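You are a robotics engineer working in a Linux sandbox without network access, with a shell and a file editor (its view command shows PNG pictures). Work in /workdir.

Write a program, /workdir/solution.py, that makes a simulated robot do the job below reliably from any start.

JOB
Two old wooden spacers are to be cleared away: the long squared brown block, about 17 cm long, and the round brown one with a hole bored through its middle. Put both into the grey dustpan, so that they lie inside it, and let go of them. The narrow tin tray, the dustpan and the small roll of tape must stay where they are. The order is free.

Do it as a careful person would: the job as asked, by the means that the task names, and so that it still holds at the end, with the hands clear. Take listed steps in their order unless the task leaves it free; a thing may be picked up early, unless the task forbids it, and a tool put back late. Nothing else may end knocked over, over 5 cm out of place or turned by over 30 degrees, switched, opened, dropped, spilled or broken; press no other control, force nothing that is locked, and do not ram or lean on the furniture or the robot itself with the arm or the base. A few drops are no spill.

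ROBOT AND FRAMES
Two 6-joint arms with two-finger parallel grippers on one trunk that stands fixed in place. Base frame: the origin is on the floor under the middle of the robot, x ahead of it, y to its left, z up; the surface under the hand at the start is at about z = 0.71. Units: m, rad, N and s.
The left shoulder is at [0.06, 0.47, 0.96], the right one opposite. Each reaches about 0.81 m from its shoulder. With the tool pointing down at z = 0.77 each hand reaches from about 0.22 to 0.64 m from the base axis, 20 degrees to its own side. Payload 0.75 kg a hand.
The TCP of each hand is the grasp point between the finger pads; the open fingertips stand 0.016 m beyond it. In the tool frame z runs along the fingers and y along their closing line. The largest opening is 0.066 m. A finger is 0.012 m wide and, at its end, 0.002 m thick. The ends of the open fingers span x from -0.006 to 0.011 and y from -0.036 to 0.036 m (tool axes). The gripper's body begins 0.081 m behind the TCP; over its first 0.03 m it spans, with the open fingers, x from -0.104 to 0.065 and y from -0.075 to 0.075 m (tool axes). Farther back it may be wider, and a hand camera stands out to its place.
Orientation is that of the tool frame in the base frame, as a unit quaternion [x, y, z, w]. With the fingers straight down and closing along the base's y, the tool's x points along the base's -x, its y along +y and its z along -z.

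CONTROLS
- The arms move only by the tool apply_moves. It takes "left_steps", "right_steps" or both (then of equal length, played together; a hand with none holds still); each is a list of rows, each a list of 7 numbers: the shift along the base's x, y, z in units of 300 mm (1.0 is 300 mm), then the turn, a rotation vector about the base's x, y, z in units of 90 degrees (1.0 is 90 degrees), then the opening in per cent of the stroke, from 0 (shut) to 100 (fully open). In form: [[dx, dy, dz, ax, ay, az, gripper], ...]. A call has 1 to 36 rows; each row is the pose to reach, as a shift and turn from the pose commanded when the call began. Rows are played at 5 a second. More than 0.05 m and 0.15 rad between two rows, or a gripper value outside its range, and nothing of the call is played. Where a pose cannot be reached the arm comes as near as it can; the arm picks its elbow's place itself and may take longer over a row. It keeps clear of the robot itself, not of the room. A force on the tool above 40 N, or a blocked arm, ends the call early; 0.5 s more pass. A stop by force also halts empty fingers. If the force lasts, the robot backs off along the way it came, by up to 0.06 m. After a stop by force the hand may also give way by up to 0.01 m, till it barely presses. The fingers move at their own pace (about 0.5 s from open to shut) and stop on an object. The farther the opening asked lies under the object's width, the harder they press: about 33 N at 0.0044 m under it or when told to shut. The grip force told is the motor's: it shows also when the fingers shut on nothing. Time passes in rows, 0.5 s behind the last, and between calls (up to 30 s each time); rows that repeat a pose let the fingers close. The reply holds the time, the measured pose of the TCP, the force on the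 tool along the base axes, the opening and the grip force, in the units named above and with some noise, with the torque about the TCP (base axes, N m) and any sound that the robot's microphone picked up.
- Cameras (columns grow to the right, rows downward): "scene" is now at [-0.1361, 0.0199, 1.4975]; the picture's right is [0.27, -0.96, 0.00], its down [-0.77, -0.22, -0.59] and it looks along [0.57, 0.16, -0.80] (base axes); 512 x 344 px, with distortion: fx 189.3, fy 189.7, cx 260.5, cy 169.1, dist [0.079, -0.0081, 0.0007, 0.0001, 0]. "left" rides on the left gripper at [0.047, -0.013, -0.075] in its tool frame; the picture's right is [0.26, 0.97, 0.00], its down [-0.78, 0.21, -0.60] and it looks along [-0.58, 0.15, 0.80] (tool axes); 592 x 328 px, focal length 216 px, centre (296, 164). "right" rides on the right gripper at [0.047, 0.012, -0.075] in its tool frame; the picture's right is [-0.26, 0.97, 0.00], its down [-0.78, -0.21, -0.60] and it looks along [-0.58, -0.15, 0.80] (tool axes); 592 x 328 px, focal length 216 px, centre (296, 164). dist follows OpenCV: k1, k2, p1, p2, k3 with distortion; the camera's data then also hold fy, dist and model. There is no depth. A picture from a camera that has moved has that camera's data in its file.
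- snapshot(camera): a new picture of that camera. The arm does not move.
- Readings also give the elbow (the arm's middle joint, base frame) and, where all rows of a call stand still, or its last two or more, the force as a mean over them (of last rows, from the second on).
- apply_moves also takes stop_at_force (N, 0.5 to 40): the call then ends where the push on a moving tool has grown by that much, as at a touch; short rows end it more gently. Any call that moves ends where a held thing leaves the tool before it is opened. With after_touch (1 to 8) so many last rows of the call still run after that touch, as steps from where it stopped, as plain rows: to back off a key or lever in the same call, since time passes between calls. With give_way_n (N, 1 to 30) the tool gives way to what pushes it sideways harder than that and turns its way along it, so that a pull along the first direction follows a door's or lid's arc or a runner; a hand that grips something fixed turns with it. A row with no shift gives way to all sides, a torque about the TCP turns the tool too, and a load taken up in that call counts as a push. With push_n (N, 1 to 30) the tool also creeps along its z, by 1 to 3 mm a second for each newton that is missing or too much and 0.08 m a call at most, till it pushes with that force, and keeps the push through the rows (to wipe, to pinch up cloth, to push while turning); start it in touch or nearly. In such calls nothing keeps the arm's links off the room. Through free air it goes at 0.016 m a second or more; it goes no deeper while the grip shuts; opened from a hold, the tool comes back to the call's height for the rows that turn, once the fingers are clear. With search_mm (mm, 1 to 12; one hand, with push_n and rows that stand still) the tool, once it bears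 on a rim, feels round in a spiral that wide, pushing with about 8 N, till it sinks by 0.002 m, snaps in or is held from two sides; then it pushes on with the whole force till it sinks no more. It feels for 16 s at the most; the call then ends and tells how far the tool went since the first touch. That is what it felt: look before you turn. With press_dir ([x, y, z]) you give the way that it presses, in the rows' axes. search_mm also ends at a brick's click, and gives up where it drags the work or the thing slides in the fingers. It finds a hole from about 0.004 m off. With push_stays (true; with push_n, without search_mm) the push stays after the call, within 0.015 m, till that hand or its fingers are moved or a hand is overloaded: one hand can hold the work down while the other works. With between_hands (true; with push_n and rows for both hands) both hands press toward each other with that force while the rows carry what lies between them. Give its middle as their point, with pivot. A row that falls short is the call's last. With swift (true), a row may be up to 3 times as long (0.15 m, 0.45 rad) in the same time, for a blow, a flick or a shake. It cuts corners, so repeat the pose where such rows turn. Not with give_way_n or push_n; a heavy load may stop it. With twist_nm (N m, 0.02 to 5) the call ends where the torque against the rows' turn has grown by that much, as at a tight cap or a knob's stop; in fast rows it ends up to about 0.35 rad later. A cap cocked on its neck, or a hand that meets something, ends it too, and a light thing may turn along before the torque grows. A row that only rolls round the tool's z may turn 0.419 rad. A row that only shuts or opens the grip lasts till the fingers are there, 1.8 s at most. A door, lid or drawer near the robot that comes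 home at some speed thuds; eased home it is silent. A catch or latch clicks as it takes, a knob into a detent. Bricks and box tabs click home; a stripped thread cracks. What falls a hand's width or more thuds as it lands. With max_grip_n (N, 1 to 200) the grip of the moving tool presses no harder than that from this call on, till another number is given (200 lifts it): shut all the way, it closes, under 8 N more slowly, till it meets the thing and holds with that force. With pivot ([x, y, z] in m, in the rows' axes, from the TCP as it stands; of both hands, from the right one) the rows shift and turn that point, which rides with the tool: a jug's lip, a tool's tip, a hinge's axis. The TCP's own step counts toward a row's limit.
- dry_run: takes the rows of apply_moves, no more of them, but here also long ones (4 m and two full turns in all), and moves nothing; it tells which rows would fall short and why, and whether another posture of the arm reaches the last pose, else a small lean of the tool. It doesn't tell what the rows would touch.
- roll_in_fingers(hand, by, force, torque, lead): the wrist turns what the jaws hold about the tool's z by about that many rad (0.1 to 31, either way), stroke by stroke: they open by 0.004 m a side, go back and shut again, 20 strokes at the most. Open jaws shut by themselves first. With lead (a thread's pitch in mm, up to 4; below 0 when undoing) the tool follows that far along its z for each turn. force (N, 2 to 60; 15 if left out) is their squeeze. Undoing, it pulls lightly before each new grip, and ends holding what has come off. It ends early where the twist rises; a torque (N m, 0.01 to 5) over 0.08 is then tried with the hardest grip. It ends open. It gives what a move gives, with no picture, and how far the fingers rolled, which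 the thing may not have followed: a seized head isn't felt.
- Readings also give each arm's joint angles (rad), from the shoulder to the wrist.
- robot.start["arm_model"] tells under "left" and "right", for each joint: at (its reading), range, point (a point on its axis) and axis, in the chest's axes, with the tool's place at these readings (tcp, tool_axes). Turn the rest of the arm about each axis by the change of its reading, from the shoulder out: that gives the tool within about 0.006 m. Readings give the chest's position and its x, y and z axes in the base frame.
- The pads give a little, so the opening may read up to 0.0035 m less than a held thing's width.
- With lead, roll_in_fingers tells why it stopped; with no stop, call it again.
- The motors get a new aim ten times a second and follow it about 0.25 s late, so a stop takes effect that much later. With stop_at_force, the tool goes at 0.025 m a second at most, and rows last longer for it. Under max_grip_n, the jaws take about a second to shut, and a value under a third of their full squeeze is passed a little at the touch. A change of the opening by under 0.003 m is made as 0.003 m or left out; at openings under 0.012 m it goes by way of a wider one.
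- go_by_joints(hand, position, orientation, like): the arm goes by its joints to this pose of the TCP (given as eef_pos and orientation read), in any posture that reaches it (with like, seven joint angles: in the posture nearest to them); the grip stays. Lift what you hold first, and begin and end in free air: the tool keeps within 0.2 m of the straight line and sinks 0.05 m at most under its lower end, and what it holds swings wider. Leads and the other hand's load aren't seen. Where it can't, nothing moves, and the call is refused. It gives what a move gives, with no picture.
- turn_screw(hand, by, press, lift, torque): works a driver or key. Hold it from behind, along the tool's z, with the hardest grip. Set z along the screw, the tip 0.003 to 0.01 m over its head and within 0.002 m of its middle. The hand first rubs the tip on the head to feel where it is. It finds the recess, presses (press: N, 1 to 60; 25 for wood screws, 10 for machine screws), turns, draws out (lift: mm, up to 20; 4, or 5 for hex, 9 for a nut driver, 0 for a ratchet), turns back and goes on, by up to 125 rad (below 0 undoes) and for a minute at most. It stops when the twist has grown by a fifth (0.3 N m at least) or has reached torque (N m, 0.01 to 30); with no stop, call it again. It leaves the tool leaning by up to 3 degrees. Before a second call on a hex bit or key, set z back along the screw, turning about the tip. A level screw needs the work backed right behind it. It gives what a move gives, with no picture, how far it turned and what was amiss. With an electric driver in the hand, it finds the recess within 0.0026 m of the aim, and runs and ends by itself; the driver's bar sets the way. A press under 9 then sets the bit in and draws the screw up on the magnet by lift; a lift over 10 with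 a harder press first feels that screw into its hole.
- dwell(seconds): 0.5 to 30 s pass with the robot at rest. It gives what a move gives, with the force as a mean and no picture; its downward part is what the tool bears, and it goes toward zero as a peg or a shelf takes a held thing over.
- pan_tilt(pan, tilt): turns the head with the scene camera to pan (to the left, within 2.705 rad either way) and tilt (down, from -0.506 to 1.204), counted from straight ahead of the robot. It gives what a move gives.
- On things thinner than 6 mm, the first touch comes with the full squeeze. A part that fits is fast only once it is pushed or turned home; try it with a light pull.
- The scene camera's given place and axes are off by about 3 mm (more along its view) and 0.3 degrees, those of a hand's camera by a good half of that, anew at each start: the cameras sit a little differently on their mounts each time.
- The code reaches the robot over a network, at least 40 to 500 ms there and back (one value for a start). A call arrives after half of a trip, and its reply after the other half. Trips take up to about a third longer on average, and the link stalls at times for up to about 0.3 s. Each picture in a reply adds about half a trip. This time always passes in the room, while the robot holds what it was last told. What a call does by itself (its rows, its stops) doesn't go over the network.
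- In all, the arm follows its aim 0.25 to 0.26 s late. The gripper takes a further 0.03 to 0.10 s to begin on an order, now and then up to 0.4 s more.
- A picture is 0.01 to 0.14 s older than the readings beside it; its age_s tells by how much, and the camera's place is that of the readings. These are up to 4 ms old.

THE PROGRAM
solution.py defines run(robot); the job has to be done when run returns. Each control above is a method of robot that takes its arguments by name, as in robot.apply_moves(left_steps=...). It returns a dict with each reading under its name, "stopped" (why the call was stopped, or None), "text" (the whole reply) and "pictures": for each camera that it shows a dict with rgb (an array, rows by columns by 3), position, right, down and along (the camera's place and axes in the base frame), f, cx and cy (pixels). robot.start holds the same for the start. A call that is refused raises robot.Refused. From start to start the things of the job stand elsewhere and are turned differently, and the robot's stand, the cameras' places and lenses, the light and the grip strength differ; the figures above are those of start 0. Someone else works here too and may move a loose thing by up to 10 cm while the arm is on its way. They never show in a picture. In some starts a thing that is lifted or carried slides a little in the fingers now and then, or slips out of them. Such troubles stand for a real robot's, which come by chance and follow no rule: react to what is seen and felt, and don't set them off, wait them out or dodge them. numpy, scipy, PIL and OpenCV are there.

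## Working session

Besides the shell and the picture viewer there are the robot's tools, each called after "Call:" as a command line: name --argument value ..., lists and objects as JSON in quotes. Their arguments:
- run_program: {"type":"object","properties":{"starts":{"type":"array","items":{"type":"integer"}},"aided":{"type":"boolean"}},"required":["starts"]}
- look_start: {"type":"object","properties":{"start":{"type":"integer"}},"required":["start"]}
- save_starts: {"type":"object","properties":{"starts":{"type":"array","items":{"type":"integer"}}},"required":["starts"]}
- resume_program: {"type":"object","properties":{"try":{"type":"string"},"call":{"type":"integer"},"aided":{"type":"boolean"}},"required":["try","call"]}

Start 0 reads:
t: 0.0
left_eef_pos: [0.3926, 0.144, 0.9589]
left_orientation: [0.001, 1.0, 0.004, -0.004]
left_force: [-0.5, 0.2, -0.3]
left_torque: [-0.03, 0.04, 0.0]
left_opening: 0.0661
left_grasp_force: 0.0
left_joint angles: [0.775, 0.405, 0.0, 1.346, 0.0, 1.405, 0.773]
left_elbow: [0.184, 0.3489, 1.212]
right_eef_pos: [0.2614, -0.1259, 1.0761]
right_orientation: [-0.001, 1.0, -0.005, -0.003]
right_force: [0.0, -0.1, 0.0]
right_torque: [-0.06, 0.06, -0.02]
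right_opening: 0.0661
right_grasp_force: 0.2
right_joint angles: [1.042, 0.147, 0.0, 1.332, 0.0, 1.676, 1.038]
right_elbow: [0.1121, -0.3811, 1.2477]
chest position: [-0.0, 0.0, 0.9599]
chest axes: [[1.0, -0.0002, 0.0], [0.0002, 1.0, 0.0], [0.0, 0.0, 1.0]]
head pan, tilt: [0.272, 0.934]
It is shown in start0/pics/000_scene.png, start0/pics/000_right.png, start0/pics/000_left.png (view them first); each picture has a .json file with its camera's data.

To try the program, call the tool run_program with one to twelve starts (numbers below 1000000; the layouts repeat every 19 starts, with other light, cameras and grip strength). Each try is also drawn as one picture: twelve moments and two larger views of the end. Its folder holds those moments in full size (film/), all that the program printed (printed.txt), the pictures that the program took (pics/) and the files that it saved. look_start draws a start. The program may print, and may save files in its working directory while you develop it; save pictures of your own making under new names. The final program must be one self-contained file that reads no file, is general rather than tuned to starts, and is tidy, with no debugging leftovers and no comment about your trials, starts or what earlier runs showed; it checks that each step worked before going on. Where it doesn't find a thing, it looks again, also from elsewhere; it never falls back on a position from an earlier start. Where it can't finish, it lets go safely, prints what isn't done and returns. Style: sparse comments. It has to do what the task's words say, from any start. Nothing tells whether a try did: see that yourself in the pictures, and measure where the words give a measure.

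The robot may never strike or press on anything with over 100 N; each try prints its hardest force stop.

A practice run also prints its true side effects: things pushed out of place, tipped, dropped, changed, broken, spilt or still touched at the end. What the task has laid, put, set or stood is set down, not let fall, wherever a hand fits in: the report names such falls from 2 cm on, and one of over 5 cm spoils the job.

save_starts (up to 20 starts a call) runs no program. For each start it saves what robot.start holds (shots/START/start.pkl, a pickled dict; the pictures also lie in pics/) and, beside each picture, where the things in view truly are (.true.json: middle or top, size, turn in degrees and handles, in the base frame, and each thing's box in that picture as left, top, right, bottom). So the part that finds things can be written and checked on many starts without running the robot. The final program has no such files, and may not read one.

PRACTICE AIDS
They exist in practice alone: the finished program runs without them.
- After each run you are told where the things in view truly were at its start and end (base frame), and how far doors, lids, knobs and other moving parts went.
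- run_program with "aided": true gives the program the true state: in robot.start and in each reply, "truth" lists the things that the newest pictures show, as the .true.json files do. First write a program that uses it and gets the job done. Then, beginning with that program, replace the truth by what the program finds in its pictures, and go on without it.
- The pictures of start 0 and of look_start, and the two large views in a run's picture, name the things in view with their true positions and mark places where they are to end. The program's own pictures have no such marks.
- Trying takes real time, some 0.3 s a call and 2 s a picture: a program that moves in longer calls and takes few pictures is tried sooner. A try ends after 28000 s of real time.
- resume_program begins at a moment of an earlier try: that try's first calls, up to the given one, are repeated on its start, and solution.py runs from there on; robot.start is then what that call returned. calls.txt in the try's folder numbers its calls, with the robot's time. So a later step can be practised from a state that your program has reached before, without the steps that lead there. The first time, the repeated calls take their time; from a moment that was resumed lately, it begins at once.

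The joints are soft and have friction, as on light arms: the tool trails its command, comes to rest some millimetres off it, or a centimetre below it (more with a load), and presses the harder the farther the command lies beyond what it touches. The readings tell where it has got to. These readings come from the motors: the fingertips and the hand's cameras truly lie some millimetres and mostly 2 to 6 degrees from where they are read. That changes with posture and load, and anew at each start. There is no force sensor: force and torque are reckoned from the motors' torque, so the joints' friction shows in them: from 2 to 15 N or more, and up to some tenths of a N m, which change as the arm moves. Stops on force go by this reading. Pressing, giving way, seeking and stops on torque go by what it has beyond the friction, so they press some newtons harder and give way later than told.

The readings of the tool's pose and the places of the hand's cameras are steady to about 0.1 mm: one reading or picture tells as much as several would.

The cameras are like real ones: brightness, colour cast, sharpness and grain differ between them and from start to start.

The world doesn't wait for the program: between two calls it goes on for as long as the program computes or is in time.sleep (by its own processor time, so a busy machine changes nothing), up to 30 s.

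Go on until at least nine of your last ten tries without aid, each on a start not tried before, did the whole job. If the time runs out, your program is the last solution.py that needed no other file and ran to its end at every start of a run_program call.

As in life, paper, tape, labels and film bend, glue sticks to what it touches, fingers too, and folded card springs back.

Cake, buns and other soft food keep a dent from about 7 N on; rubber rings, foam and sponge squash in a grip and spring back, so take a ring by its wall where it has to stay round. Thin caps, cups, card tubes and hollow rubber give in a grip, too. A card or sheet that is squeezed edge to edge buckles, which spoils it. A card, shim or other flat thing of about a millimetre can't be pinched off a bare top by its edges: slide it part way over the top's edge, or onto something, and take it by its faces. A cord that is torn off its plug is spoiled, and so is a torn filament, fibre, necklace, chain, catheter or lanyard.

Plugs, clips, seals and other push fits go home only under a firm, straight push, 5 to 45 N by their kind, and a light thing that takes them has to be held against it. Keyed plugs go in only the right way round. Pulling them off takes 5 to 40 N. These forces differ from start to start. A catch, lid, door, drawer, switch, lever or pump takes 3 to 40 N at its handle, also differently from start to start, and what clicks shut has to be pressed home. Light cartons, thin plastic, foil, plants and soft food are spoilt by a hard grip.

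```bash
cd /workdir; ls -laR . | head -50; for f in start0/pics/*.json; do echo $f; cat $f; echo; done; nproc; free -g; python3 -V; pip list 2>/dev/null
```

```text
.:
total 16
drwxr-xr-x  4 agent agent 4096 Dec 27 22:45 .
drwxr-xr-x 22 root  root  4096 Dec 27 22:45 ..
drwxr-xr-x  2 agent agent 4096 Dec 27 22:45 pics
drwxr-xr-x  3 agent agent 4096 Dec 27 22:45 start0

./pics:
total 8
drwxr-xr-x 2 agent agent 4096 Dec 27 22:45 .
drwxr-xr-x 4 agent agent 4096 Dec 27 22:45 ..

./start0:
total 12
drwxr-xr-x 3 agent agent 4096 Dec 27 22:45 .
drwxr-xr-x 4 agent agent 4096 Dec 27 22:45 ..
drwxr-xr-x 2 agent agent 4096 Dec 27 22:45 pics

./start0/pics:
total 792
drwxr-xr-x 2 agent agent   4096 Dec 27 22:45 .
drwxr-xr-x 3 agent agent   4096 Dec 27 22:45 ..
-rw-r--r-- 1 agent agent    198 Jan  1  1970 000_left.json
-rw-r--r-- 1 agent agent 240360 Jan  1  1970 000_left.png
-rw-r--r-- 1 agent agent    201 Jan  1  1970 000_right.json
-rw-r--r-- 1 agent agent 276723 Jan  1  1970 000_right.png
-rw-r--r-- 1 agent agent    272 Jan  1  1970 000_scene.json
-rw-r--r-- 1 agent agent 269136 Jan  1  1970 000_scene.png
start0/pics/000_left.json
{"position": [0.3461, 0.1301, 1.0355], "right": [-0.2551, 0.9669, 0.0111], "down": [0.7811, 0.1992, 0.5917], "along": [0.5698, 0.1596, -0.8061], "f": 216.5, "cx": 296.0, "cy": 164.0, "age_s": 0.047}
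start0/pics/000_right.json
{"position": [0.2149, -0.1126, 1.1517], "right": [0.2548, 0.9669, -0.0118], "down": [0.7802, -0.1983, 0.5933], "along": [0.5713, -0.1604, -0.8049], "f": 216.5, "cx": 296.0, "cy": 164.0, "age_s": 0.024}
start0/pics/000_scene.json
{"position": [-0.1361, 0.0199, 1.4975], "right": [0.2695, -0.963, 0.0], "down": [-0.774, -0.2166, -0.595], "along": [0.573, 0.1603, -0.8037], "f": 189.3, "cx": 260.5, "cy": 169.1, "fy": 189.7, "dist": [0.079, -0.0081, 0.0007, 0.0001, 0], "model": "radial", "age_s": 0.055}
2
               total        used        free      shared  buff/cache   available
Mem:               3           0           3           0           0           3
Swap:              0           0           0
Python 3.13.15
```

View /workdir/start0/pics/000_scene.png

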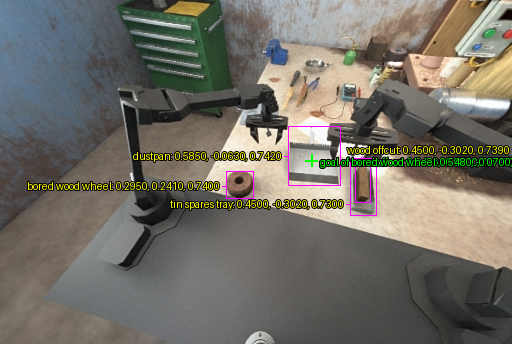

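View /workdir/start0/pics/000_right.png

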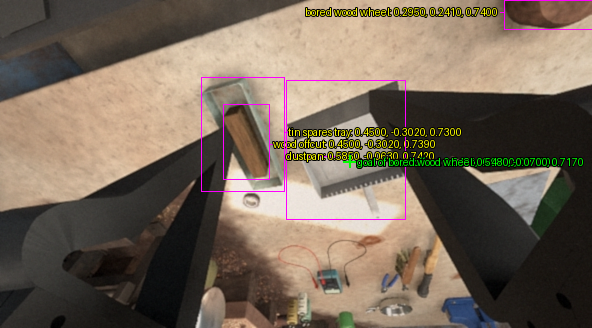

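View /workdir/start0/pics/000_left.png

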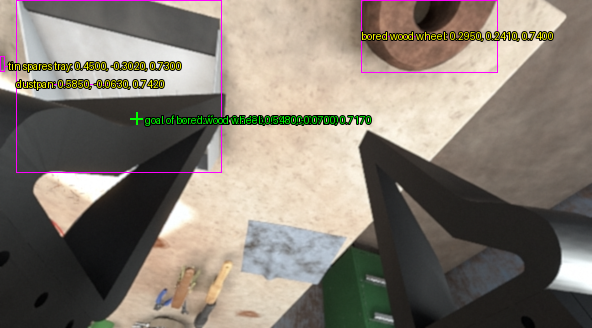

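Call:
save_starts --starts '[0,1,2,3,4,5,6,7,8,9,10,11,12,13,14,15,16,17,18]'

```text
shots/0: start.pkl, pics/000_scene.true.json, pics/000_right.true.json, pics/000_left.true.json
shots/1: start.pkl, pics/000_scene.true.json, pics/000_right.true.json, pics/000_left.true.json
shots/2: start.pkl, pics/000_scene.true.json, pics/000_right.true.json, pics/000_left.true.json
shots/3: start.pkl, pics/000_scene.true.json, pics/000_right.true.json, pics/000_left.true.json
shots/4: start.pkl, pics/000_scene.true.json, pics/000_right.true.json, pics/000_left.true.json
shots/5: start.pkl, pics/000_scene.true.json, pics/000_right.true.json, pics/000_left.true.json
shots/6: start.pkl, pics/000_scene.true.json, pics/000_right.true.json, pics/000_left.true.json
shots/7: start.pkl, pics/000_scene.true.json, pics/000_right.true.json, pics/000_left.true.json
shots/8: start.pkl, pics/000_scene.true.json, pics/000_right.true.json, pics/000_left.true.json
shots/9: start.pkl, pics/000_scene.true.json, pics/000_right.true.json, pics/000_left.true.json
shots/10: start.pkl, pics/000_scene.true.json, pics/000_right.true.json, pics/000_left.true.json
shots/11: start.pkl, pics/000_scene.true.json, pics/000_right.true.json, pics/000_left.true.json
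shots/12: start.pkl, pics/000_scene.true.json, pics/000_right.true.json, pics/000_left.true.json
shots/13: start.pkl, pics/000_scene.true.json, pics/000_right.true.json, pics/000_left.true.json
shots/14: start.pkl, pics/000_scene.true.json, pics/000_right.true.json, pics/000_left.true.json
shots/15: start.pkl, pics/000_scene.true.json, pics/000_right.true.json, pics/000_left.true.json
shots/16: start.pkl, pics/000_scene.true.json, pics/000_right.true.json, pics/000_left.true.json
shots/17: start.pkl, pics/000_scene.true.json, pics/000_right.true.json, pics/000_left.true.json
shots/18: start.pkl, pics/000_scene.true.json, pics/000_right.true.json, pics/000_left.true.json
```

Call:
look_start --start 1

```text
t: 0.0
left_eef_pos: [0.3534, 0.0117, 0.9573]
left_orientation: [0.001, 1.0, 0.006, -0.004]
left_force: [1.4, -2.1, 0.7]
left_torque: [-0.01, 0.03, 0.0]
left_opening: 0.066
left_grasp_force: 0.1
left_joint angles: [1.002, 0.749, 0.0, 0.761, 0.0, 1.646, 0.998]
left_elbow: [0.1939, 0.2608, 1.1391]
right_eef_pos: [0.4355, -0.4087, 1.0221]
right_orientation: [-0.003, 1.0, -0.002, -0.004]
right_force: [0.2, -0.3, 0.2]
right_torque: [0.02, 0.04, -0.02]
right_opening: 0.066
right_grasp_force: 0.1
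right_joint angles: [0.162, 0.082, 0.0, 1.595, -0.002, 1.471, 0.157]
right_elbow: [0.1431, -0.4563, 1.2539]
chest position: [0.0001, -0.0001, 0.9601]
chest axes: [[1.0, 0.0, 0.0], [0.0, 1.0, 0.0], [0.0, 0.0, 1.0]]
head pan, tilt: [-0.426, 1.047]
pictures: runs/002_start1/pics/000_scene.png, runs/002_start1/pics/000_right.png, runs/002_start1/pics/000_left.png
```

```bash
cd /workdir; ls -R shots/0; for f in shots/0/pics/*.true.json; do echo $f; cat $f; echo; done; python3 -c "
import pickle
d=pickle.load(open('shots/0/start.pkl','rb'))
for k,v in d.items():
    if k=='pictures':
        for c,p in v.items(): print(c,{a:(b if a!='rgb' else b.shape) for a,b in p.items()})
    else: print(k,v)
"; python3 -c "import cv2,scipy,numpy,PIL;print(cv2.__version__,scipy.__version__,numpy.__version__,PIL.__version__)"; python3 -c "import torch"; python3 -c "import sklearn"; python3 -c "import matplotlib"; which gcc g++ cc
```

```text
shots/0:
pics
start.pkl

shots/0/pics:
000_left.json
000_left.png
000_left.true.json
000_right.json
000_right.png
000_right.true.json
000_scene.json
000_scene.png
000_scene.true.json
shots/0/pics/000_left.true.json
{"time_s": 0.0, "things": [{"name": "wood offcut", "centre": [0.45, -0.302, 0.739], "size": [0.035, 0.17, 0.05], "yaw": -90.0, "tilt": 0, "foot_top_z": [0.714, 0.764]}, {"name": "dustpan", "centre": [0.585, -0.063, 0.742], "size": [0.343, 0.245, 0.064], "yaw": -170.0, "tilt": 0, "foot_top_z": [0.71, 0.774], "handles": [[0.702, -0.043, 0.759]], "box": [16, 0, 221, 172]}, {"name": "bored wood wheel", "centre": [0.295, 0.241, 0.74], "size": [0.124, 0.118, 0.06], "yaw": 74.0, "tilt": 0, "foot_top_z": [0.71, 0.77], "box": [361, 0, 497, 72]}, {"name": "tin spares tray", "centre": [0.45, -0.302, 0.73], "size": [0.27, 0.085, 0.04], "yaw": 0.0, "tilt":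 0, "foot_top_z": [0.71, 0.75], "box": [0, 56, 4, 71]}]}
shots/0/pics/000_right.true.json
{"time_s": 0.0, "things": [{"name": "wood offcut", "centre": [0.45, -0.302, 0.739], "size": [0.035, 0.17, 0.05], "yaw": -90.0, "tilt": 0, "foot_top_z": [0.714, 0.764], "box": [223, 104, 269, 179]}, {"name": "dustpan", "centre": [0.585, -0.063, 0.742], "size": [0.343, 0.245, 0.064], "yaw": -170.0, "tilt": 0, "foot_top_z": [0.71, 0.774], "handles": [[0.702, -0.043, 0.759]], "box": [286, 80, 405, 219]}, {"name": "bored wood wheel", "centre": [0.295, 0.241, 0.74], "size": [0.124, 0.118, 0.06], "yaw": 74.0, "tilt": 0, "foot_top_z": [0.71, 0.77], "box": [504, 0, 592, 29]}, {"name": "tin spares tray", "centre": [0.45, -0.302, 0.73], "size": [0.27, 0.085, 0.04], "yaw": 0.0, "tilt": 0, "foot_top_z": [0.71, 0.75], "box": [201, 77, 284, 191]}]}
shots/0/pics/000_scene.true.json
{"time_s": 0.0, "things": [{"name": "wood offcut", "centre": [0.45, -0.302, 0.739], "size": [0.035, 0.17, 0.05], "yaw": -90.0, "tilt": 0, "foot_top_z": [0.714, 0.764], "box": [355, 166, 370, 202]}, {"name": "dustpan", "centre": [0.585, -0.063, 0.742], "size": [0.343, 0.245, 0.064], "yaw": -170.0, "tilt": 0, "foot_top_z": [0.71, 0.774], "handles": [[0.702, -0.043, 0.759]], "box": [288, 126, 340, 185]}, {"name": "bored wood wheel", "centre": [0.295, 0.241, 0.74], "size": [0.124, 0.118, 0.06], "yaw": 74.0, "tilt": 0, "foot_top_z": [0.71, 0.77], "box": [226, 171, 253, 198]}, {"name": "tin spares tray", "centre": [0.45, -0.302, 0.73], "size": [0.27, 0.085, 0.04], "yaw": 0.0, "tilt": 0, "foot_top_z": [0.71, 0.75], "box": [350, 158, 376, 215]}]}
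stopped None
text t: 0.0
left_eef_pos: [0.3926, 0.144, 0.9589]
left_orientation: [0.001, 1.0, 0.004, -0.004]
left_force: [-0.5, 0.2, -0.3]
left_torque: [-0.03, 0.04, 0.0]
left_opening: 0.0661
left_grasp_force: 0.0
left_joint angles: [0.775, 0.405, 0.0, 1.346, 0.0, 1.405, 0.773]
left_elbow: [0.184, 0.3489, 1.212]
right_eef_pos: [0.2614, -0.1259, 1.0761]
right_orientation: [-0.001, 1.0, -0.005, -0.003]
right_force: [0.0, -0.1, 0.0]
right_torque: [-0.06, 0.06, -0.02]
right_opening: 0.0661
right_grasp_force: 0.2
right_joint angles: [1.042, 0.147, 0.0, 1.332, 0.0, 1.676, 1.038]
right_elbow: [0.1121, -0.3811, 1.2477]
chest position: [-0.0, 0.0, 0.9599]
chest axes: [[1.0, -0.0002, 0.0], [0.0002, 1.0, 0.0], [0.0, 0.0, 1.0]]
head pan, tilt: [0.272, 0.934]
t 0.0
left_eef_pos [0.3926, 0.144, 0.9589]
left_orientation [0.001, 1.0, 0.004, -0.004]
left_force [-0.5, 0.2, -0.3]
left_torque [-0.03, 0.04, 0.0]
left_opening 0.0661
left_grasp_force 0.0
left_joint angles [0.775, 0.405, 0.0, 1.346, 0.0, 1.405, 0.773]
left_elbow [0.184, 0.3489, 1.212]
right_eef_pos [0.2614, -0.1259, 1.0761]
right_orientation [-0.001, 1.0, -0.005, -0.003]
right_force [0.0, -0.1, 0.0]
right_torque [-0.06, 0.06, -0.02]
right_opening 0.0661
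right_grasp_force 0.2
right_joint angles [1.042, 0.147, 0.0, 1.332, 0.0, 1.676, 1.038]
right_elbow [0.1121, -0.3811, 1.2477]
chest position [-0.0, 0.0, 0.9599]
chest axes [[1.0, -0.0002, 0.0], [0.0002, 1.0, 0.0], [0.0, 0.0, 1.0]]
head pan, tilt [0.272, 0.934]
scene {'position': array([-0.1361,  0.0199,  1.4975]), 'right': array([ 0.2695, -0.963 ,  0.    ]), 'down': array([-0.774 , -0.2166, -0.595 ]), 'along': array([ 0.573 ,  0.1603, -0.8037]), 'f': 189.3, 'cx': 260.5, 'cy': 169.1, 'fy': 189.7, 'dist': array([ 0.079 , -0.0081,  0.0007,  0.0001,  0.    ]), 'model': 'radial', 'age_s': 0.055, 'rgb': (344, 512, 3)}
right {'position': array([ 0.2149, -0.1126,  1.1517]), 'right': array([ 0.2548,  0.9669, -0.0118]), 'down': array([ 0.7802, -0.1983,  0.5933]), 'along': array([ 0.5713, -0.1604, -0.8049]), 'f': 216.5, 'cx': 296.0, 'cy': 164.0, 'age_s': 0.024, 'rgb': (328, 592, 3)}
left {'position': array([0.3461, 0.1301, 1.0355]), 'right': array([-0.2551,  0.9669,  0.0111]), 'down': array([0.7811, 0.1992, 0.5917]), 'along': array([ 0.5698,  0.1596, -0.8061]), 'f': 216.5, 'cx': 296.0, 'cy': 164.0, 'age_s': 0.047, 'rgb': (328, 592, 3)}
arm_model {'left': {'at': [0.77545, 0.40509, 0.00017, 1.34495, -0.00035, 1.40412, 0.77388], 'range': [[-3.05433, 3.05433], [-1.81514, 1.22173], [0.0, 0.0], [0.03491, 3.10669], [-3.05433, 3.05433], [-1.8326, 2.19911], [-3.05433, 3.05433]], 'point': [[0.06, 0.47, -0.048], [0.06, 0.47, 0.0], [0.06, 0.47, 0.0], [0.1835, 0.3489, 0.2523], [0.324, 0.2111, 0.2166], [0.3943, 0.1423, 0.1988], [0.3934, 0.1432, 0.094]], 'axis': [[0.0, 0.0, -1.0], [0.7001, 0.7141, 0.0], [0.0, 0.0, 0.0], [0.7001, 0.7141, 0.0], [-0.7026, 0.6889, 0.1783], [0.7001, 0.714, 0.0003], [0.0088, -0.009, 0.9999]], 'slides': [False, False, False, False, False, False, False], 'tcp': [0.3926, 0.1441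, -0.001], 'tool_axes': [[-1.0, 0.0008, 0.008], [0.0009, 1.0, 0.009], [-0.008, 0.009, -0.9999]]}, 'right': {'at': [1.04109, 0.14608, 0.0, 1.33238, 0.00052, 1.67552, 1.03917], 'range': [[-3.05433, 3.05433], [-1.81514, 1.22173], [0.0, 0.0], [0.03491, 3.10669], [-3.05433, 3.05433], [-1.8326, 2.19911], [-3.05433, 3.05433]], 'point': [[0.06, -0.47, -0.0481], [0.06, -0.47, 0.0], [0.06, -0.47, 0.0], [0.1118, -0.3815, 0.2881], [0.2124, -0.2096, 0.3066], [0.2627, -0.1237, 0.3158], [0.262, -0.1248, 0.211]], 'axis': [[0.0, 0.0, 1.0], [-0.863, 0.5052, 0.0], [0.0, 0.0, 0.0], [-0.863, 0.5052, 0.0], [0.5031, 0.8593, 0.0921], [-0.863, 0.5052, 0.0005], [-0.0067, -0.0105, -0.9999]], 'slides': [False, False, False, False, False, False, False], 'tcp': [0.2615, -0.1258, 0.1161], 'tool_axes': [[-1.0, -0.0012, 0.006], [-0.0013, 0.9999, -0.0104], [-0.006, -0.0105, -0.9999]]}}
4.12.0 1.16.1 2.3.5 12.3.0Traceback (most recent call last):
  File "<string>", line 1, in <module>
    import torch
ModuleNotFoundError: No module named 'torch'
Traceback (most recent call last):
  File "<string>", line 1, in <module>
    import sklearn
ModuleNotFoundError: No module named 'sklearn'
Traceback (most recent call last):
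  File "<string>", line 1, in <module>
    import matplotlib
ModuleNotFoundError: No module named 'matplotlib'
which: no gcc in (/usr/local/sbin:/usr/local/bin:/usr/sbin:/usr/bin:/sbin:/bin)
which: no g++ in (/usr/local/sbin:/usr/local/bin:/usr/sbin:/usr/bin:/sbin:/bin)
which: no cc in (/usr/local/sbin:/usr/local/bin:/usr/sbin:/usr/bin:/sbin:/bin)
```

View /workdir/runs/002_start1/pics/000_scene.png

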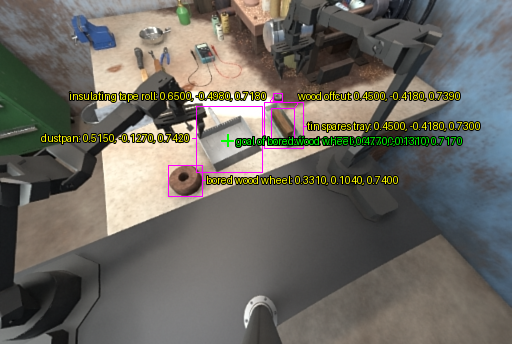

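```bash
cd /workdir; cat > tab.py <<'E'
import json,pickle,glob,sys
for s in range(19):
    d=pickle.load(open(f'shots/{s}/start.pkl','rb'))
    T={}
    for c in ['scene','left','right']:
        for t in json.load(open(f'shots/{s}/pics/000_{c}.true.json'))['things']: T[t['name']]=t
    print(s,'L',d['left_eef_pos'],'R',d['right_eef_pos'],d['head pan, tilt'],d['pictures']['scene']['position'],d['pictures']['scene']['f'],d['pictures']['left']['f'],d['pictures']['scene']['rgb'].shape,d['pictures']['left']['rgb'].shape)
    for n in sorted(T): t=T[n]; print('    ',n,t['centre'],t['size'],t['yaw'],t['tilt'],t['foot_top_z'],t.get('handles',''))
E
python3 tab.py
python3 - <<'E'
import cv2,numpy as np
for k,r in enumerate([range(0,6),range(6,12),range(12,18)]):
    ims=[cv2.resize(cv2.imread(f'/workdir/shots/{s}/pics/000_scene.png'),None,fx=1.4,fy=1.4,interpolation=cv2.INTER_CUBIC) for s in r]
    cv2.imwrite(f'/workdir/pics/m{k}.png',np.vstack([np.hstack(ims[i:i+2]) for i in (0,2,4)]))
E
```

```text
0 L [0.3926, 0.144, 0.9589] R [0.2614, -0.1259, 1.0761] [0.272, 0.934] [-0.1361  0.0199  1.4975] 189.3 216.5 (344, 512, 3) (328, 592, 3)
     bored wood wheel [0.295, 0.241, 0.74] [0.124, 0.118, 0.06] 74.0 0 [0.71, 0.77] 
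     dustpan [0.585, -0.063, 0.742] [0.343, 0.245, 0.064] -170.0 0 [0.71, 0.774] [[0.702, -0.043, 0.759]]
     tin spares tray [0.45, -0.302, 0.73] [0.27, 0.085, 0.04] 0.0 0 [0.71, 0.75] 
     wood offcut [0.45, -0.302, 0.739] [0.035, 0.17, 0.05] -90.0 0 [0.714, 0.764] 
1 L [0.3534, 0.0117, 0.9573] R [0.4355, -0.4087, 1.0221] [-0.426, 1.047] [-0.1463 -0.0275  1.4896] 195.5 216.5 (344, 512, 3) (328, 592, 3)
     bored wood wheel [0.331, 0.104, 0.74] [0.124, 0.118, 0.06] 78.0 0 [0.71, 0.77] 
     dustpan [0.515, -0.127, 0.742] [0.343, 0.245, 0.064] -174.0 0 [0.71, 0.774] [[0.632, -0.114, 0.759]]
     insulating tape roll [0.65, -0.498, 0.718] [0.052, 0.052, 0.017] -90.0 0 [0.71, 0.727] 
     tin spares tray [0.45, -0.418, 0.73] [0.27, 0.085, 0.04] 0.0 0 [0.71, 0.75] 
     wood offcut [0.45, -0.418, 0.739] [0.035, 0.17, 0.05] -90.0 0 [0.714, 0.764] 
2 L [0.2831, 0.0629, 1.0827] R [0.345, -0.237, 1.0835] [-0.126, 0.84] [-0.129  -0.0099  1.5047] 197.1 216.5 (344, 512, 3) (328, 592, 3)
     bored wood wheel [0.304, 0.239, 0.74] [0.124, 0.118, 0.06] -157.0 0 [0.71, 0.77] 
     dustpan [0.519, -0.059, 0.742] [0.343, 0.245, 0.064] 151.0 0 [0.71, 0.774] [[0.622, -0.117, 0.759]]
     tin spares tray [0.45, -0.362, 0.73] [0.27, 0.085, 0.04] 0.0 0 [0.71, 0.75] 
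     wood offcut [0.45, -0.362, 0.739] [0.035, 0.17, 0.05] -90.0 0 [0.714, 0.764] 
3 L [0.3427, 0.0888, 1.0025] R [0.4244, -0.2376, 1.0087] [-0.115, 1.08] [-0.1429 -0.0074  1.4874] 250.5 216.5 (344, 512, 3) (328, 592, 3)
     bored wood wheel [0.365, 0.296, 0.74] [0.124, 0.118, 0.06] 15.0 0 [0.71, 0.77] 
     dustpan [0.479, -0.103, 0.742] [0.343, 0.245, 0.064] 90.0 0 [0.71, 0.774] [[0.478, -0.221, 0.759]]
     insulating tape roll [0.65, -0.472, 0.718] [0.052, 0.052, 0.017] -90.0 0 [0.71, 0.727] 
     tin spares tray [0.45, -0.392, 0.73] [0.27, 0.085, 0.04] 0.0 0 [0.71, 0.75] 
     wood offcut [0.45, -0.392, 0.739] [0.035, 0.17, 0.05] -90.0 0 [0.714, 0.764] 
4 L [0.376, 0.1826, 1.0004] R [0.3283, -0.1321, 1.0605] [0.272, 1.065] [-0.1439  0.0176  1.4884] 243.9 216.5 (344, 512, 3) (328, 592, 3)
     bored wood wheel [0.359, 0.373, 0.74] [0.124, 0.118, 0.06] 133.0 0 [0.71, 0.77] 
     dustpan [0.418, 0.004, 0.742] [0.343, 0.245, 0.064] -73.0 0 [0.71, 0.774] [[0.384, 0.118, 0.759]]
     tin spares tray [0.45, -0.257, 0.73] [0.27, 0.085, 0.04] 0.0 0 [0.71, 0.75] 
     wood offcut [0.45, -0.257, 0.739] [0.035, 0.17, 0.05] -90.0 0 [0.714, 0.764] 
5 L [0.3534, 0.2243, 1.0069] R [0.3338, -0.1183, 1.0537] [0.337, 0.984] [-0.1403  0.0234  1.4939] 196.0 216.5 (344, 512, 3) (328, 592, 3)
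     bored wood wheel [0.295, 0.357, 0.74] [0.124, 0.118, 0.06] -124.0 0 [0.71, 0.77] 
     dustpan [0.375, 0.035, 0.742] [0.343, 0.245, 0.064] 11.0 0 [0.71, 0.774] [[0.259, 0.011, 0.759]]
     tin spares tray [0.45, -0.281, 0.73] [0.27, 0.085, 0.04] 0.0 0 [0.71, 0.75] 
     wood offcut [0.45, -0.281, 0.739] [0.035, 0.17, 0.05] -90.0 0 [0.714, 0.764] 
6 L [0.4034, 0.2289, 1.0081] R [0.329, -0.1319, 1.0546] [-0.155, 0.81] [-0.1278 -0.0124  1.507 ] 191.0 216.5 (344, 512, 3) (328, 592, 3)
     bored wood wheel [0.581, 0.349, 0.74] [0.124, 0.118, 0.06] -137.0 0 [0.71, 0.77] 
     dustpan [0.561, 0.08, 0.742] [0.343, 0.245, 0.064] 174.0 0 [0.71, 0.774] [[0.678, 0.067, 0.759]]
     tin spares tray [0.5, -0.273, 0.73] [0.27, 0.085, 0.04] 0.0 0 [0.71, 0.75] 
     wood offcut [0.5, -0.273, 0.739] [0.035, 0.17, 0.05] -90.0 0 [0.714, 0.764] 
7 L [0.3271, 0.1368, 1.0061] R [0.316, -0.1595, 1.0635] [0.19, 0.836] [-0.1296  0.0149  1.505 ] 245.2 216.5 (344, 512, 3) (328, 592, 3)
     bored wood wheel [0.334, 0.313, 0.74] [0.124, 0.118, 0.06] 35.0 0 [0.71, 0.77] 
     dustpan [0.506, -0.008, 0.742] [0.343, 0.245, 0.064] 4.0 0 [0.71, 0.774] [[0.388, -0.016, 0.759]]
     tin spares tray [0.45, -0.366, 0.73] [0.27, 0.085, 0.04] 0.0 0 [0.71, 0.75] 
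     wood offcut [0.45, -0.366, 0.739] [0.035, 0.17, 0.05] -90.0 0 [0.714, 0.764] 
8 L [0.3315, 0.1235, 0.9855] R [0.3228, -0.1461, 1.0486] [-0.162, 0.819] [-0.1283 -0.0129  1.5064] 197.3 216.5 (344, 512, 3) (328, 592, 3)
     bored wood wheel [0.408, 0.312, 0.74] [0.124, 0.118, 0.06] 177.0 0 [0.71, 0.77] 
     dustpan [0.466, -0.022, 0.742] [0.343, 0.245, 0.064] 71.0 0 [0.71, 0.774] [[0.428, -0.134, 0.759]]
     tin spares tray [0.396, -0.37, 0.73] [0.27, 0.085, 0.04] 0.0 0 [0.71, 0.75] 
     wood offcut [0.396, -0.37, 0.739] [0.035, 0.17, 0.05] -90.0 0 [0.714, 0.764] 
9 L [0.3326, 0.1213, 1.0453] R [0.327, -0.1348, 1.0526] [0.079, 0.763] [-0.125   0.0066  1.5109] 212.3 216.5 (344, 512, 3) (328, 592, 3)
     bored wood wheel [0.34, 0.28, 0.74] [0.124, 0.118, 0.06] -179.0 0 [0.71, 0.77] 
     dustpan [0.492, -0.011, 0.742] [0.343, 0.245, 0.064] 52.0 0 [0.71, 0.774] [[0.419, -0.105, 0.759]]
     tin spares tray [0.45, -0.319, 0.73] [0.27, 0.085, 0.04] 0.0 0 [0.71, 0.75] 
     wood offcut [0.45, -0.319, 0.739] [0.035, 0.17, 0.05] -90.0 0 [0.714, 0.764] 
10 L [0.2674, 0.1124, 1.076] R [0.3196, -0.1537, 1.0545] [0.253, 1.068] [-0.1438  0.0163  1.4882] 235.4 216.5 (344, 512, 3) (328, 592, 3)
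     bored wood wheel [0.369, 0.392, 0.74] [0.124, 0.118, 0.06] 124.0 0 [0.71, 0.77] 
     dustpan [0.451, -0.049, 0.742] [0.343, 0.245, 0.064] 95.0 0 [0.71, 0.774] [[0.462, -0.167, 0.759]]
     tin spares tray [0.366, -0.32, 0.73] [0.27, 0.085, 0.04] 0.0 0 [0.71, 0.75] 
     wood offcut [0.366, -0.32, 0.739] [0.035, 0.17, 0.05] -90.0 0 [0.714, 0.764] 
11 L [0.2898, 0.0101, 1.043] R [0.3214, -0.3209, 1.026] [-0.321, 0.993] [-0.1405 -0.0222  1.4933] 227.2 216.5 (344, 512, 3) (328, 592, 3)
     bored wood wheel [0.411, 0.161, 0.74] [0.124, 0.118, 0.06] -69.0 0 [0.71, 0.77] 
     dustpan [0.558, -0.214, 0.742] [0.343, 0.245, 0.064] 77.0 0 [0.71, 0.774] [[0.533, -0.329, 0.759]]
     tin spares tray [0.45, -0.474, 0.73] [0.27, 0.085, 0.04] 0.0 0 [0.71, 0.75] 
     wood offcut [0.45, -0.474, 0.739] [0.035, 0.17, 0.05] -90.0 0 [0.714, 0.764] 
12 L [0.3467, 0.0735, 1.0255] R [0.3704, -0.2599, 1.0809] [-0.021, 0.876] [-1.3020e-01 -1.5000e-03  1.5018e+00] 237.6 216.5 (344, 512, 3) (328, 592, 3)
     bored wood wheel [0.439, 0.242, 0.74] [0.124, 0.118, 0.06] -120.0 0 [0.71, 0.77] 
     dustpan [0.391, -0.069, 0.742] [0.343, 0.245, 0.064] 167.0 0 [0.71, 0.774] [[0.507, -0.097, 0.759]]
     tin spares tray [0.383, -0.37, 0.73] [0.27, 0.085, 0.04] 0.0 0 [0.71, 0.75] 
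     wood offcut [0.383, -0.37, 0.739] [0.035, 0.17, 0.05] -90.0 0 [0.714, 0.764] 
13 L [0.2859, 0.0481, 1.0434] R [0.3759, -0.3287, 1.0407] [-0.257, 0.752] [-0.1269 -0.0211  1.5118] 204.4 216.5 (344, 512, 3) (328, 592, 3)
     bored wood wheel [0.452, 0.21, 0.74] [0.124, 0.118, 0.06] 20.0 0 [0.71, 0.77] 
     dustpan [0.598, -0.182, 0.742] [0.343, 0.245, 0.064] -130.0 0 [0.71, 0.774] [[0.675, -0.091, 0.759]]
     tin spares tray [0.45, -0.473, 0.73] [0.27, 0.085, 0.04] 0.0 0 [0.71, 0.75] 
     wood offcut [0.45, -0.473, 0.739] [0.035, 0.17, 0.05] -90.0 0 [0.714, 0.764] 
14 L [0.2776, 0.0845, 1.0606] R [0.3143, -0.1638, 1.0636] [-0.094, 0.78] [-0.1259 -0.0077  1.5095] 238.0 216.5 (344, 512, 3) (328, 592, 3)
     bored wood wheel [0.513, 0.283, 0.74] [0.124, 0.118, 0.06] -171.0 0 [0.71, 0.77] 
     dustpan [0.529, 0.001, 0.742] [0.343, 0.245, 0.064] -94.0 0 [0.71, 0.774] [[0.539, 0.119, 0.759]]
     tin spares tray [0.5, -0.262, 0.73] [0.27, 0.085, 0.04] 0.0 0 [0.71, 0.75] 
     wood offcut [0.5, -0.262, 0.739] [0.035, 0.17, 0.05] -90.0 0 [0.714, 0.764] 
15 L [0.2813, 0.0719, 1.0857] R [0.3448, -0.2368, 1.0308] [-0.314, 1.042] [-0.1432 -0.0207  1.49  ] 230.0 216.5 (344, 512, 3) (328, 592, 3)
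     bored wood wheel [0.291, 0.21, 0.74] [0.124, 0.118, 0.06] -112.0 0 [0.71, 0.77] 
     dustpan [0.581, -0.098, 0.742] [0.343, 0.245, 0.064] 84.0 0 [0.71, 0.774] [[0.568, -0.216, 0.759]]
     tin spares tray [0.45, -0.41, 0.73] [0.27, 0.085, 0.04] 0.0 0 [0.71, 0.75] 
     wood offcut [0.45, -0.41, 0.739] [0.035, 0.17, 0.05] -90.0 0 [0.714, 0.764] 
16 L [0.3643, 0.2062, 1.0293] R [0.3294, -0.1296, 1.0176] [-0.066, 0.833] [-0.128  -0.0052  1.5053] 242.1 216.5 (344, 512, 3) (328, 592, 3)
     bored wood wheel [0.417, 0.355, 0.74] [0.124, 0.118, 0.06] 72.0 0 [0.71, 0.77] 
     dustpan [0.476, 0.013, 0.742] [0.343, 0.245, 0.064] 58.0 0 [0.71, 0.774] [[0.413, -0.088, 0.759]]
     tin spares tray [0.5, -0.296, 0.73] [0.27, 0.085, 0.04] 0.0 0 [0.71, 0.75] 
     wood offcut [0.5, -0.296, 0.739] [0.035, 0.17, 0.05] -90.0 0 [0.714, 0.764] 
17 L [0.3294, 0.1299, 1.0402] R [0.3291, -0.1305, 1.0489] [-0.143, 1.08] [-0.1432 -0.0092  1.4874] 244.1 216.5 (344, 512, 3) (328, 592, 3)
     bored wood wheel [0.438, 0.28, 0.74] [0.124, 0.118, 0.06] 122.0 0 [0.71, 0.77] 
     dustpan [0.484, -0.037, 0.742] [0.343, 0.245, 0.064] 129.0 0 [0.71, 0.774] [[0.558, -0.13, 0.759]]
     tin spares tray [0.388, -0.32, 0.73] [0.27, 0.085, 0.04] 0.0 0 [0.71, 0.75] 
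     wood offcut [0.388, -0.32, 0.739] [0.035, 0.17, 0.05] -90.0 0 [0.714, 0.764] 
18 L [0.3382, 0.1062, 1.0368] R [0.3429, -0.2391, 1.0651] [-0.113, 0.956] [-0.1352 -0.0081  1.4959] 207.7 216.5 (344, 512, 3) (328, 592, 3)
     bored wood wheel [0.352, 0.265, 0.74] [0.124, 0.118, 0.06] -5.0 0 [0.71, 0.77] 
     dustpan [0.435, -0.064, 0.742] [0.343, 0.245, 0.064] -16.0 0 [0.71, 0.774] [[0.321, -0.032, 0.759]]
     tin spares tray [0.5, -0.368, 0.73] [0.27, 0.085, 0.04] 0.0 0 [0.71, 0.75] 
     wood offcut [0.5, -0.368, 0.739] [0.035, 0.17, 0.05] -90.0 0 [0.714, 0.764] 
```

View /workdir/pics/m0.png

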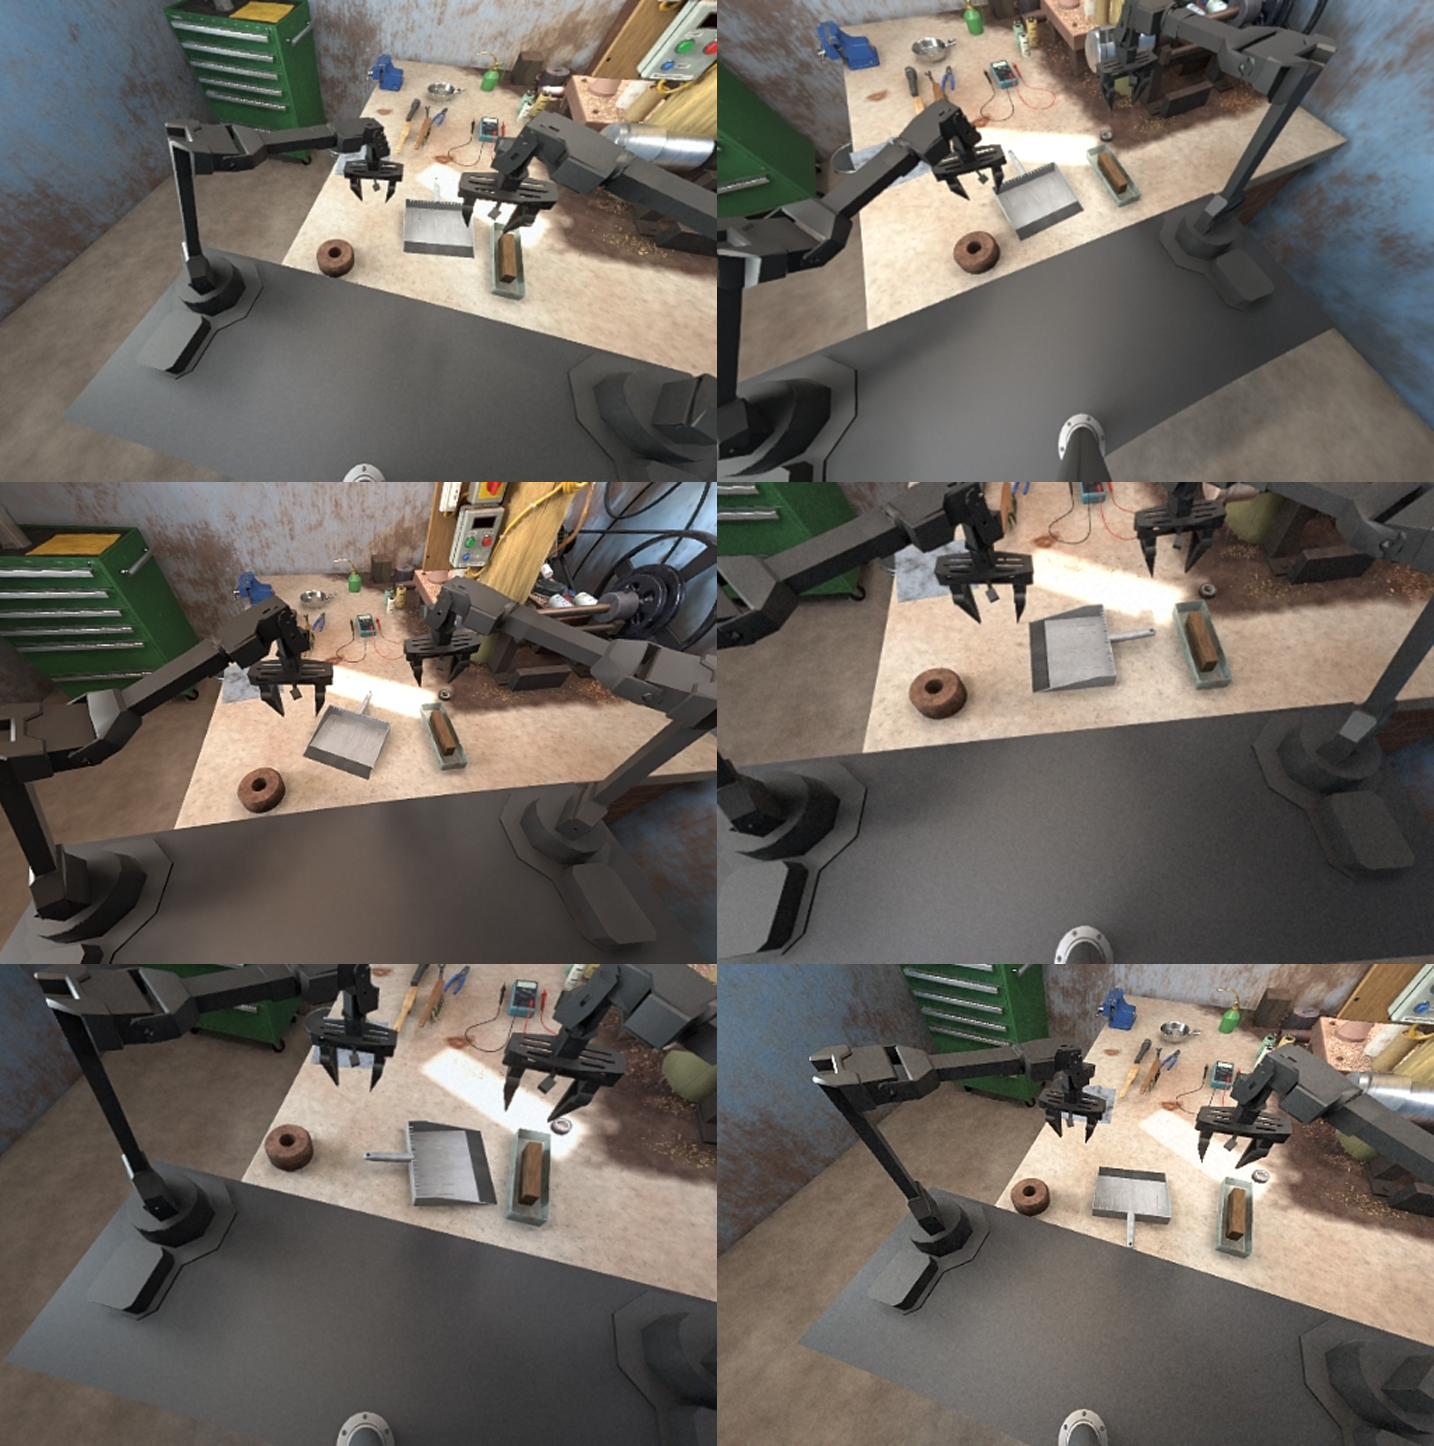

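```bash
cd /workdir; python3 - <<'E'
import cv2,numpy as np
for k,r in enumerate([range(0,6),range(6,12),range(12,18)]):
    ims=[np.hstack([cv2.imread(f'/workdir/shots/{s}/pics/000_{c}.png') for c in ('left','right')]) for s in r]
    cv2.imwrite(f'/workdir/pics/h{k}.png',np.vstack(ims))
E
```

```text
(no output)
```

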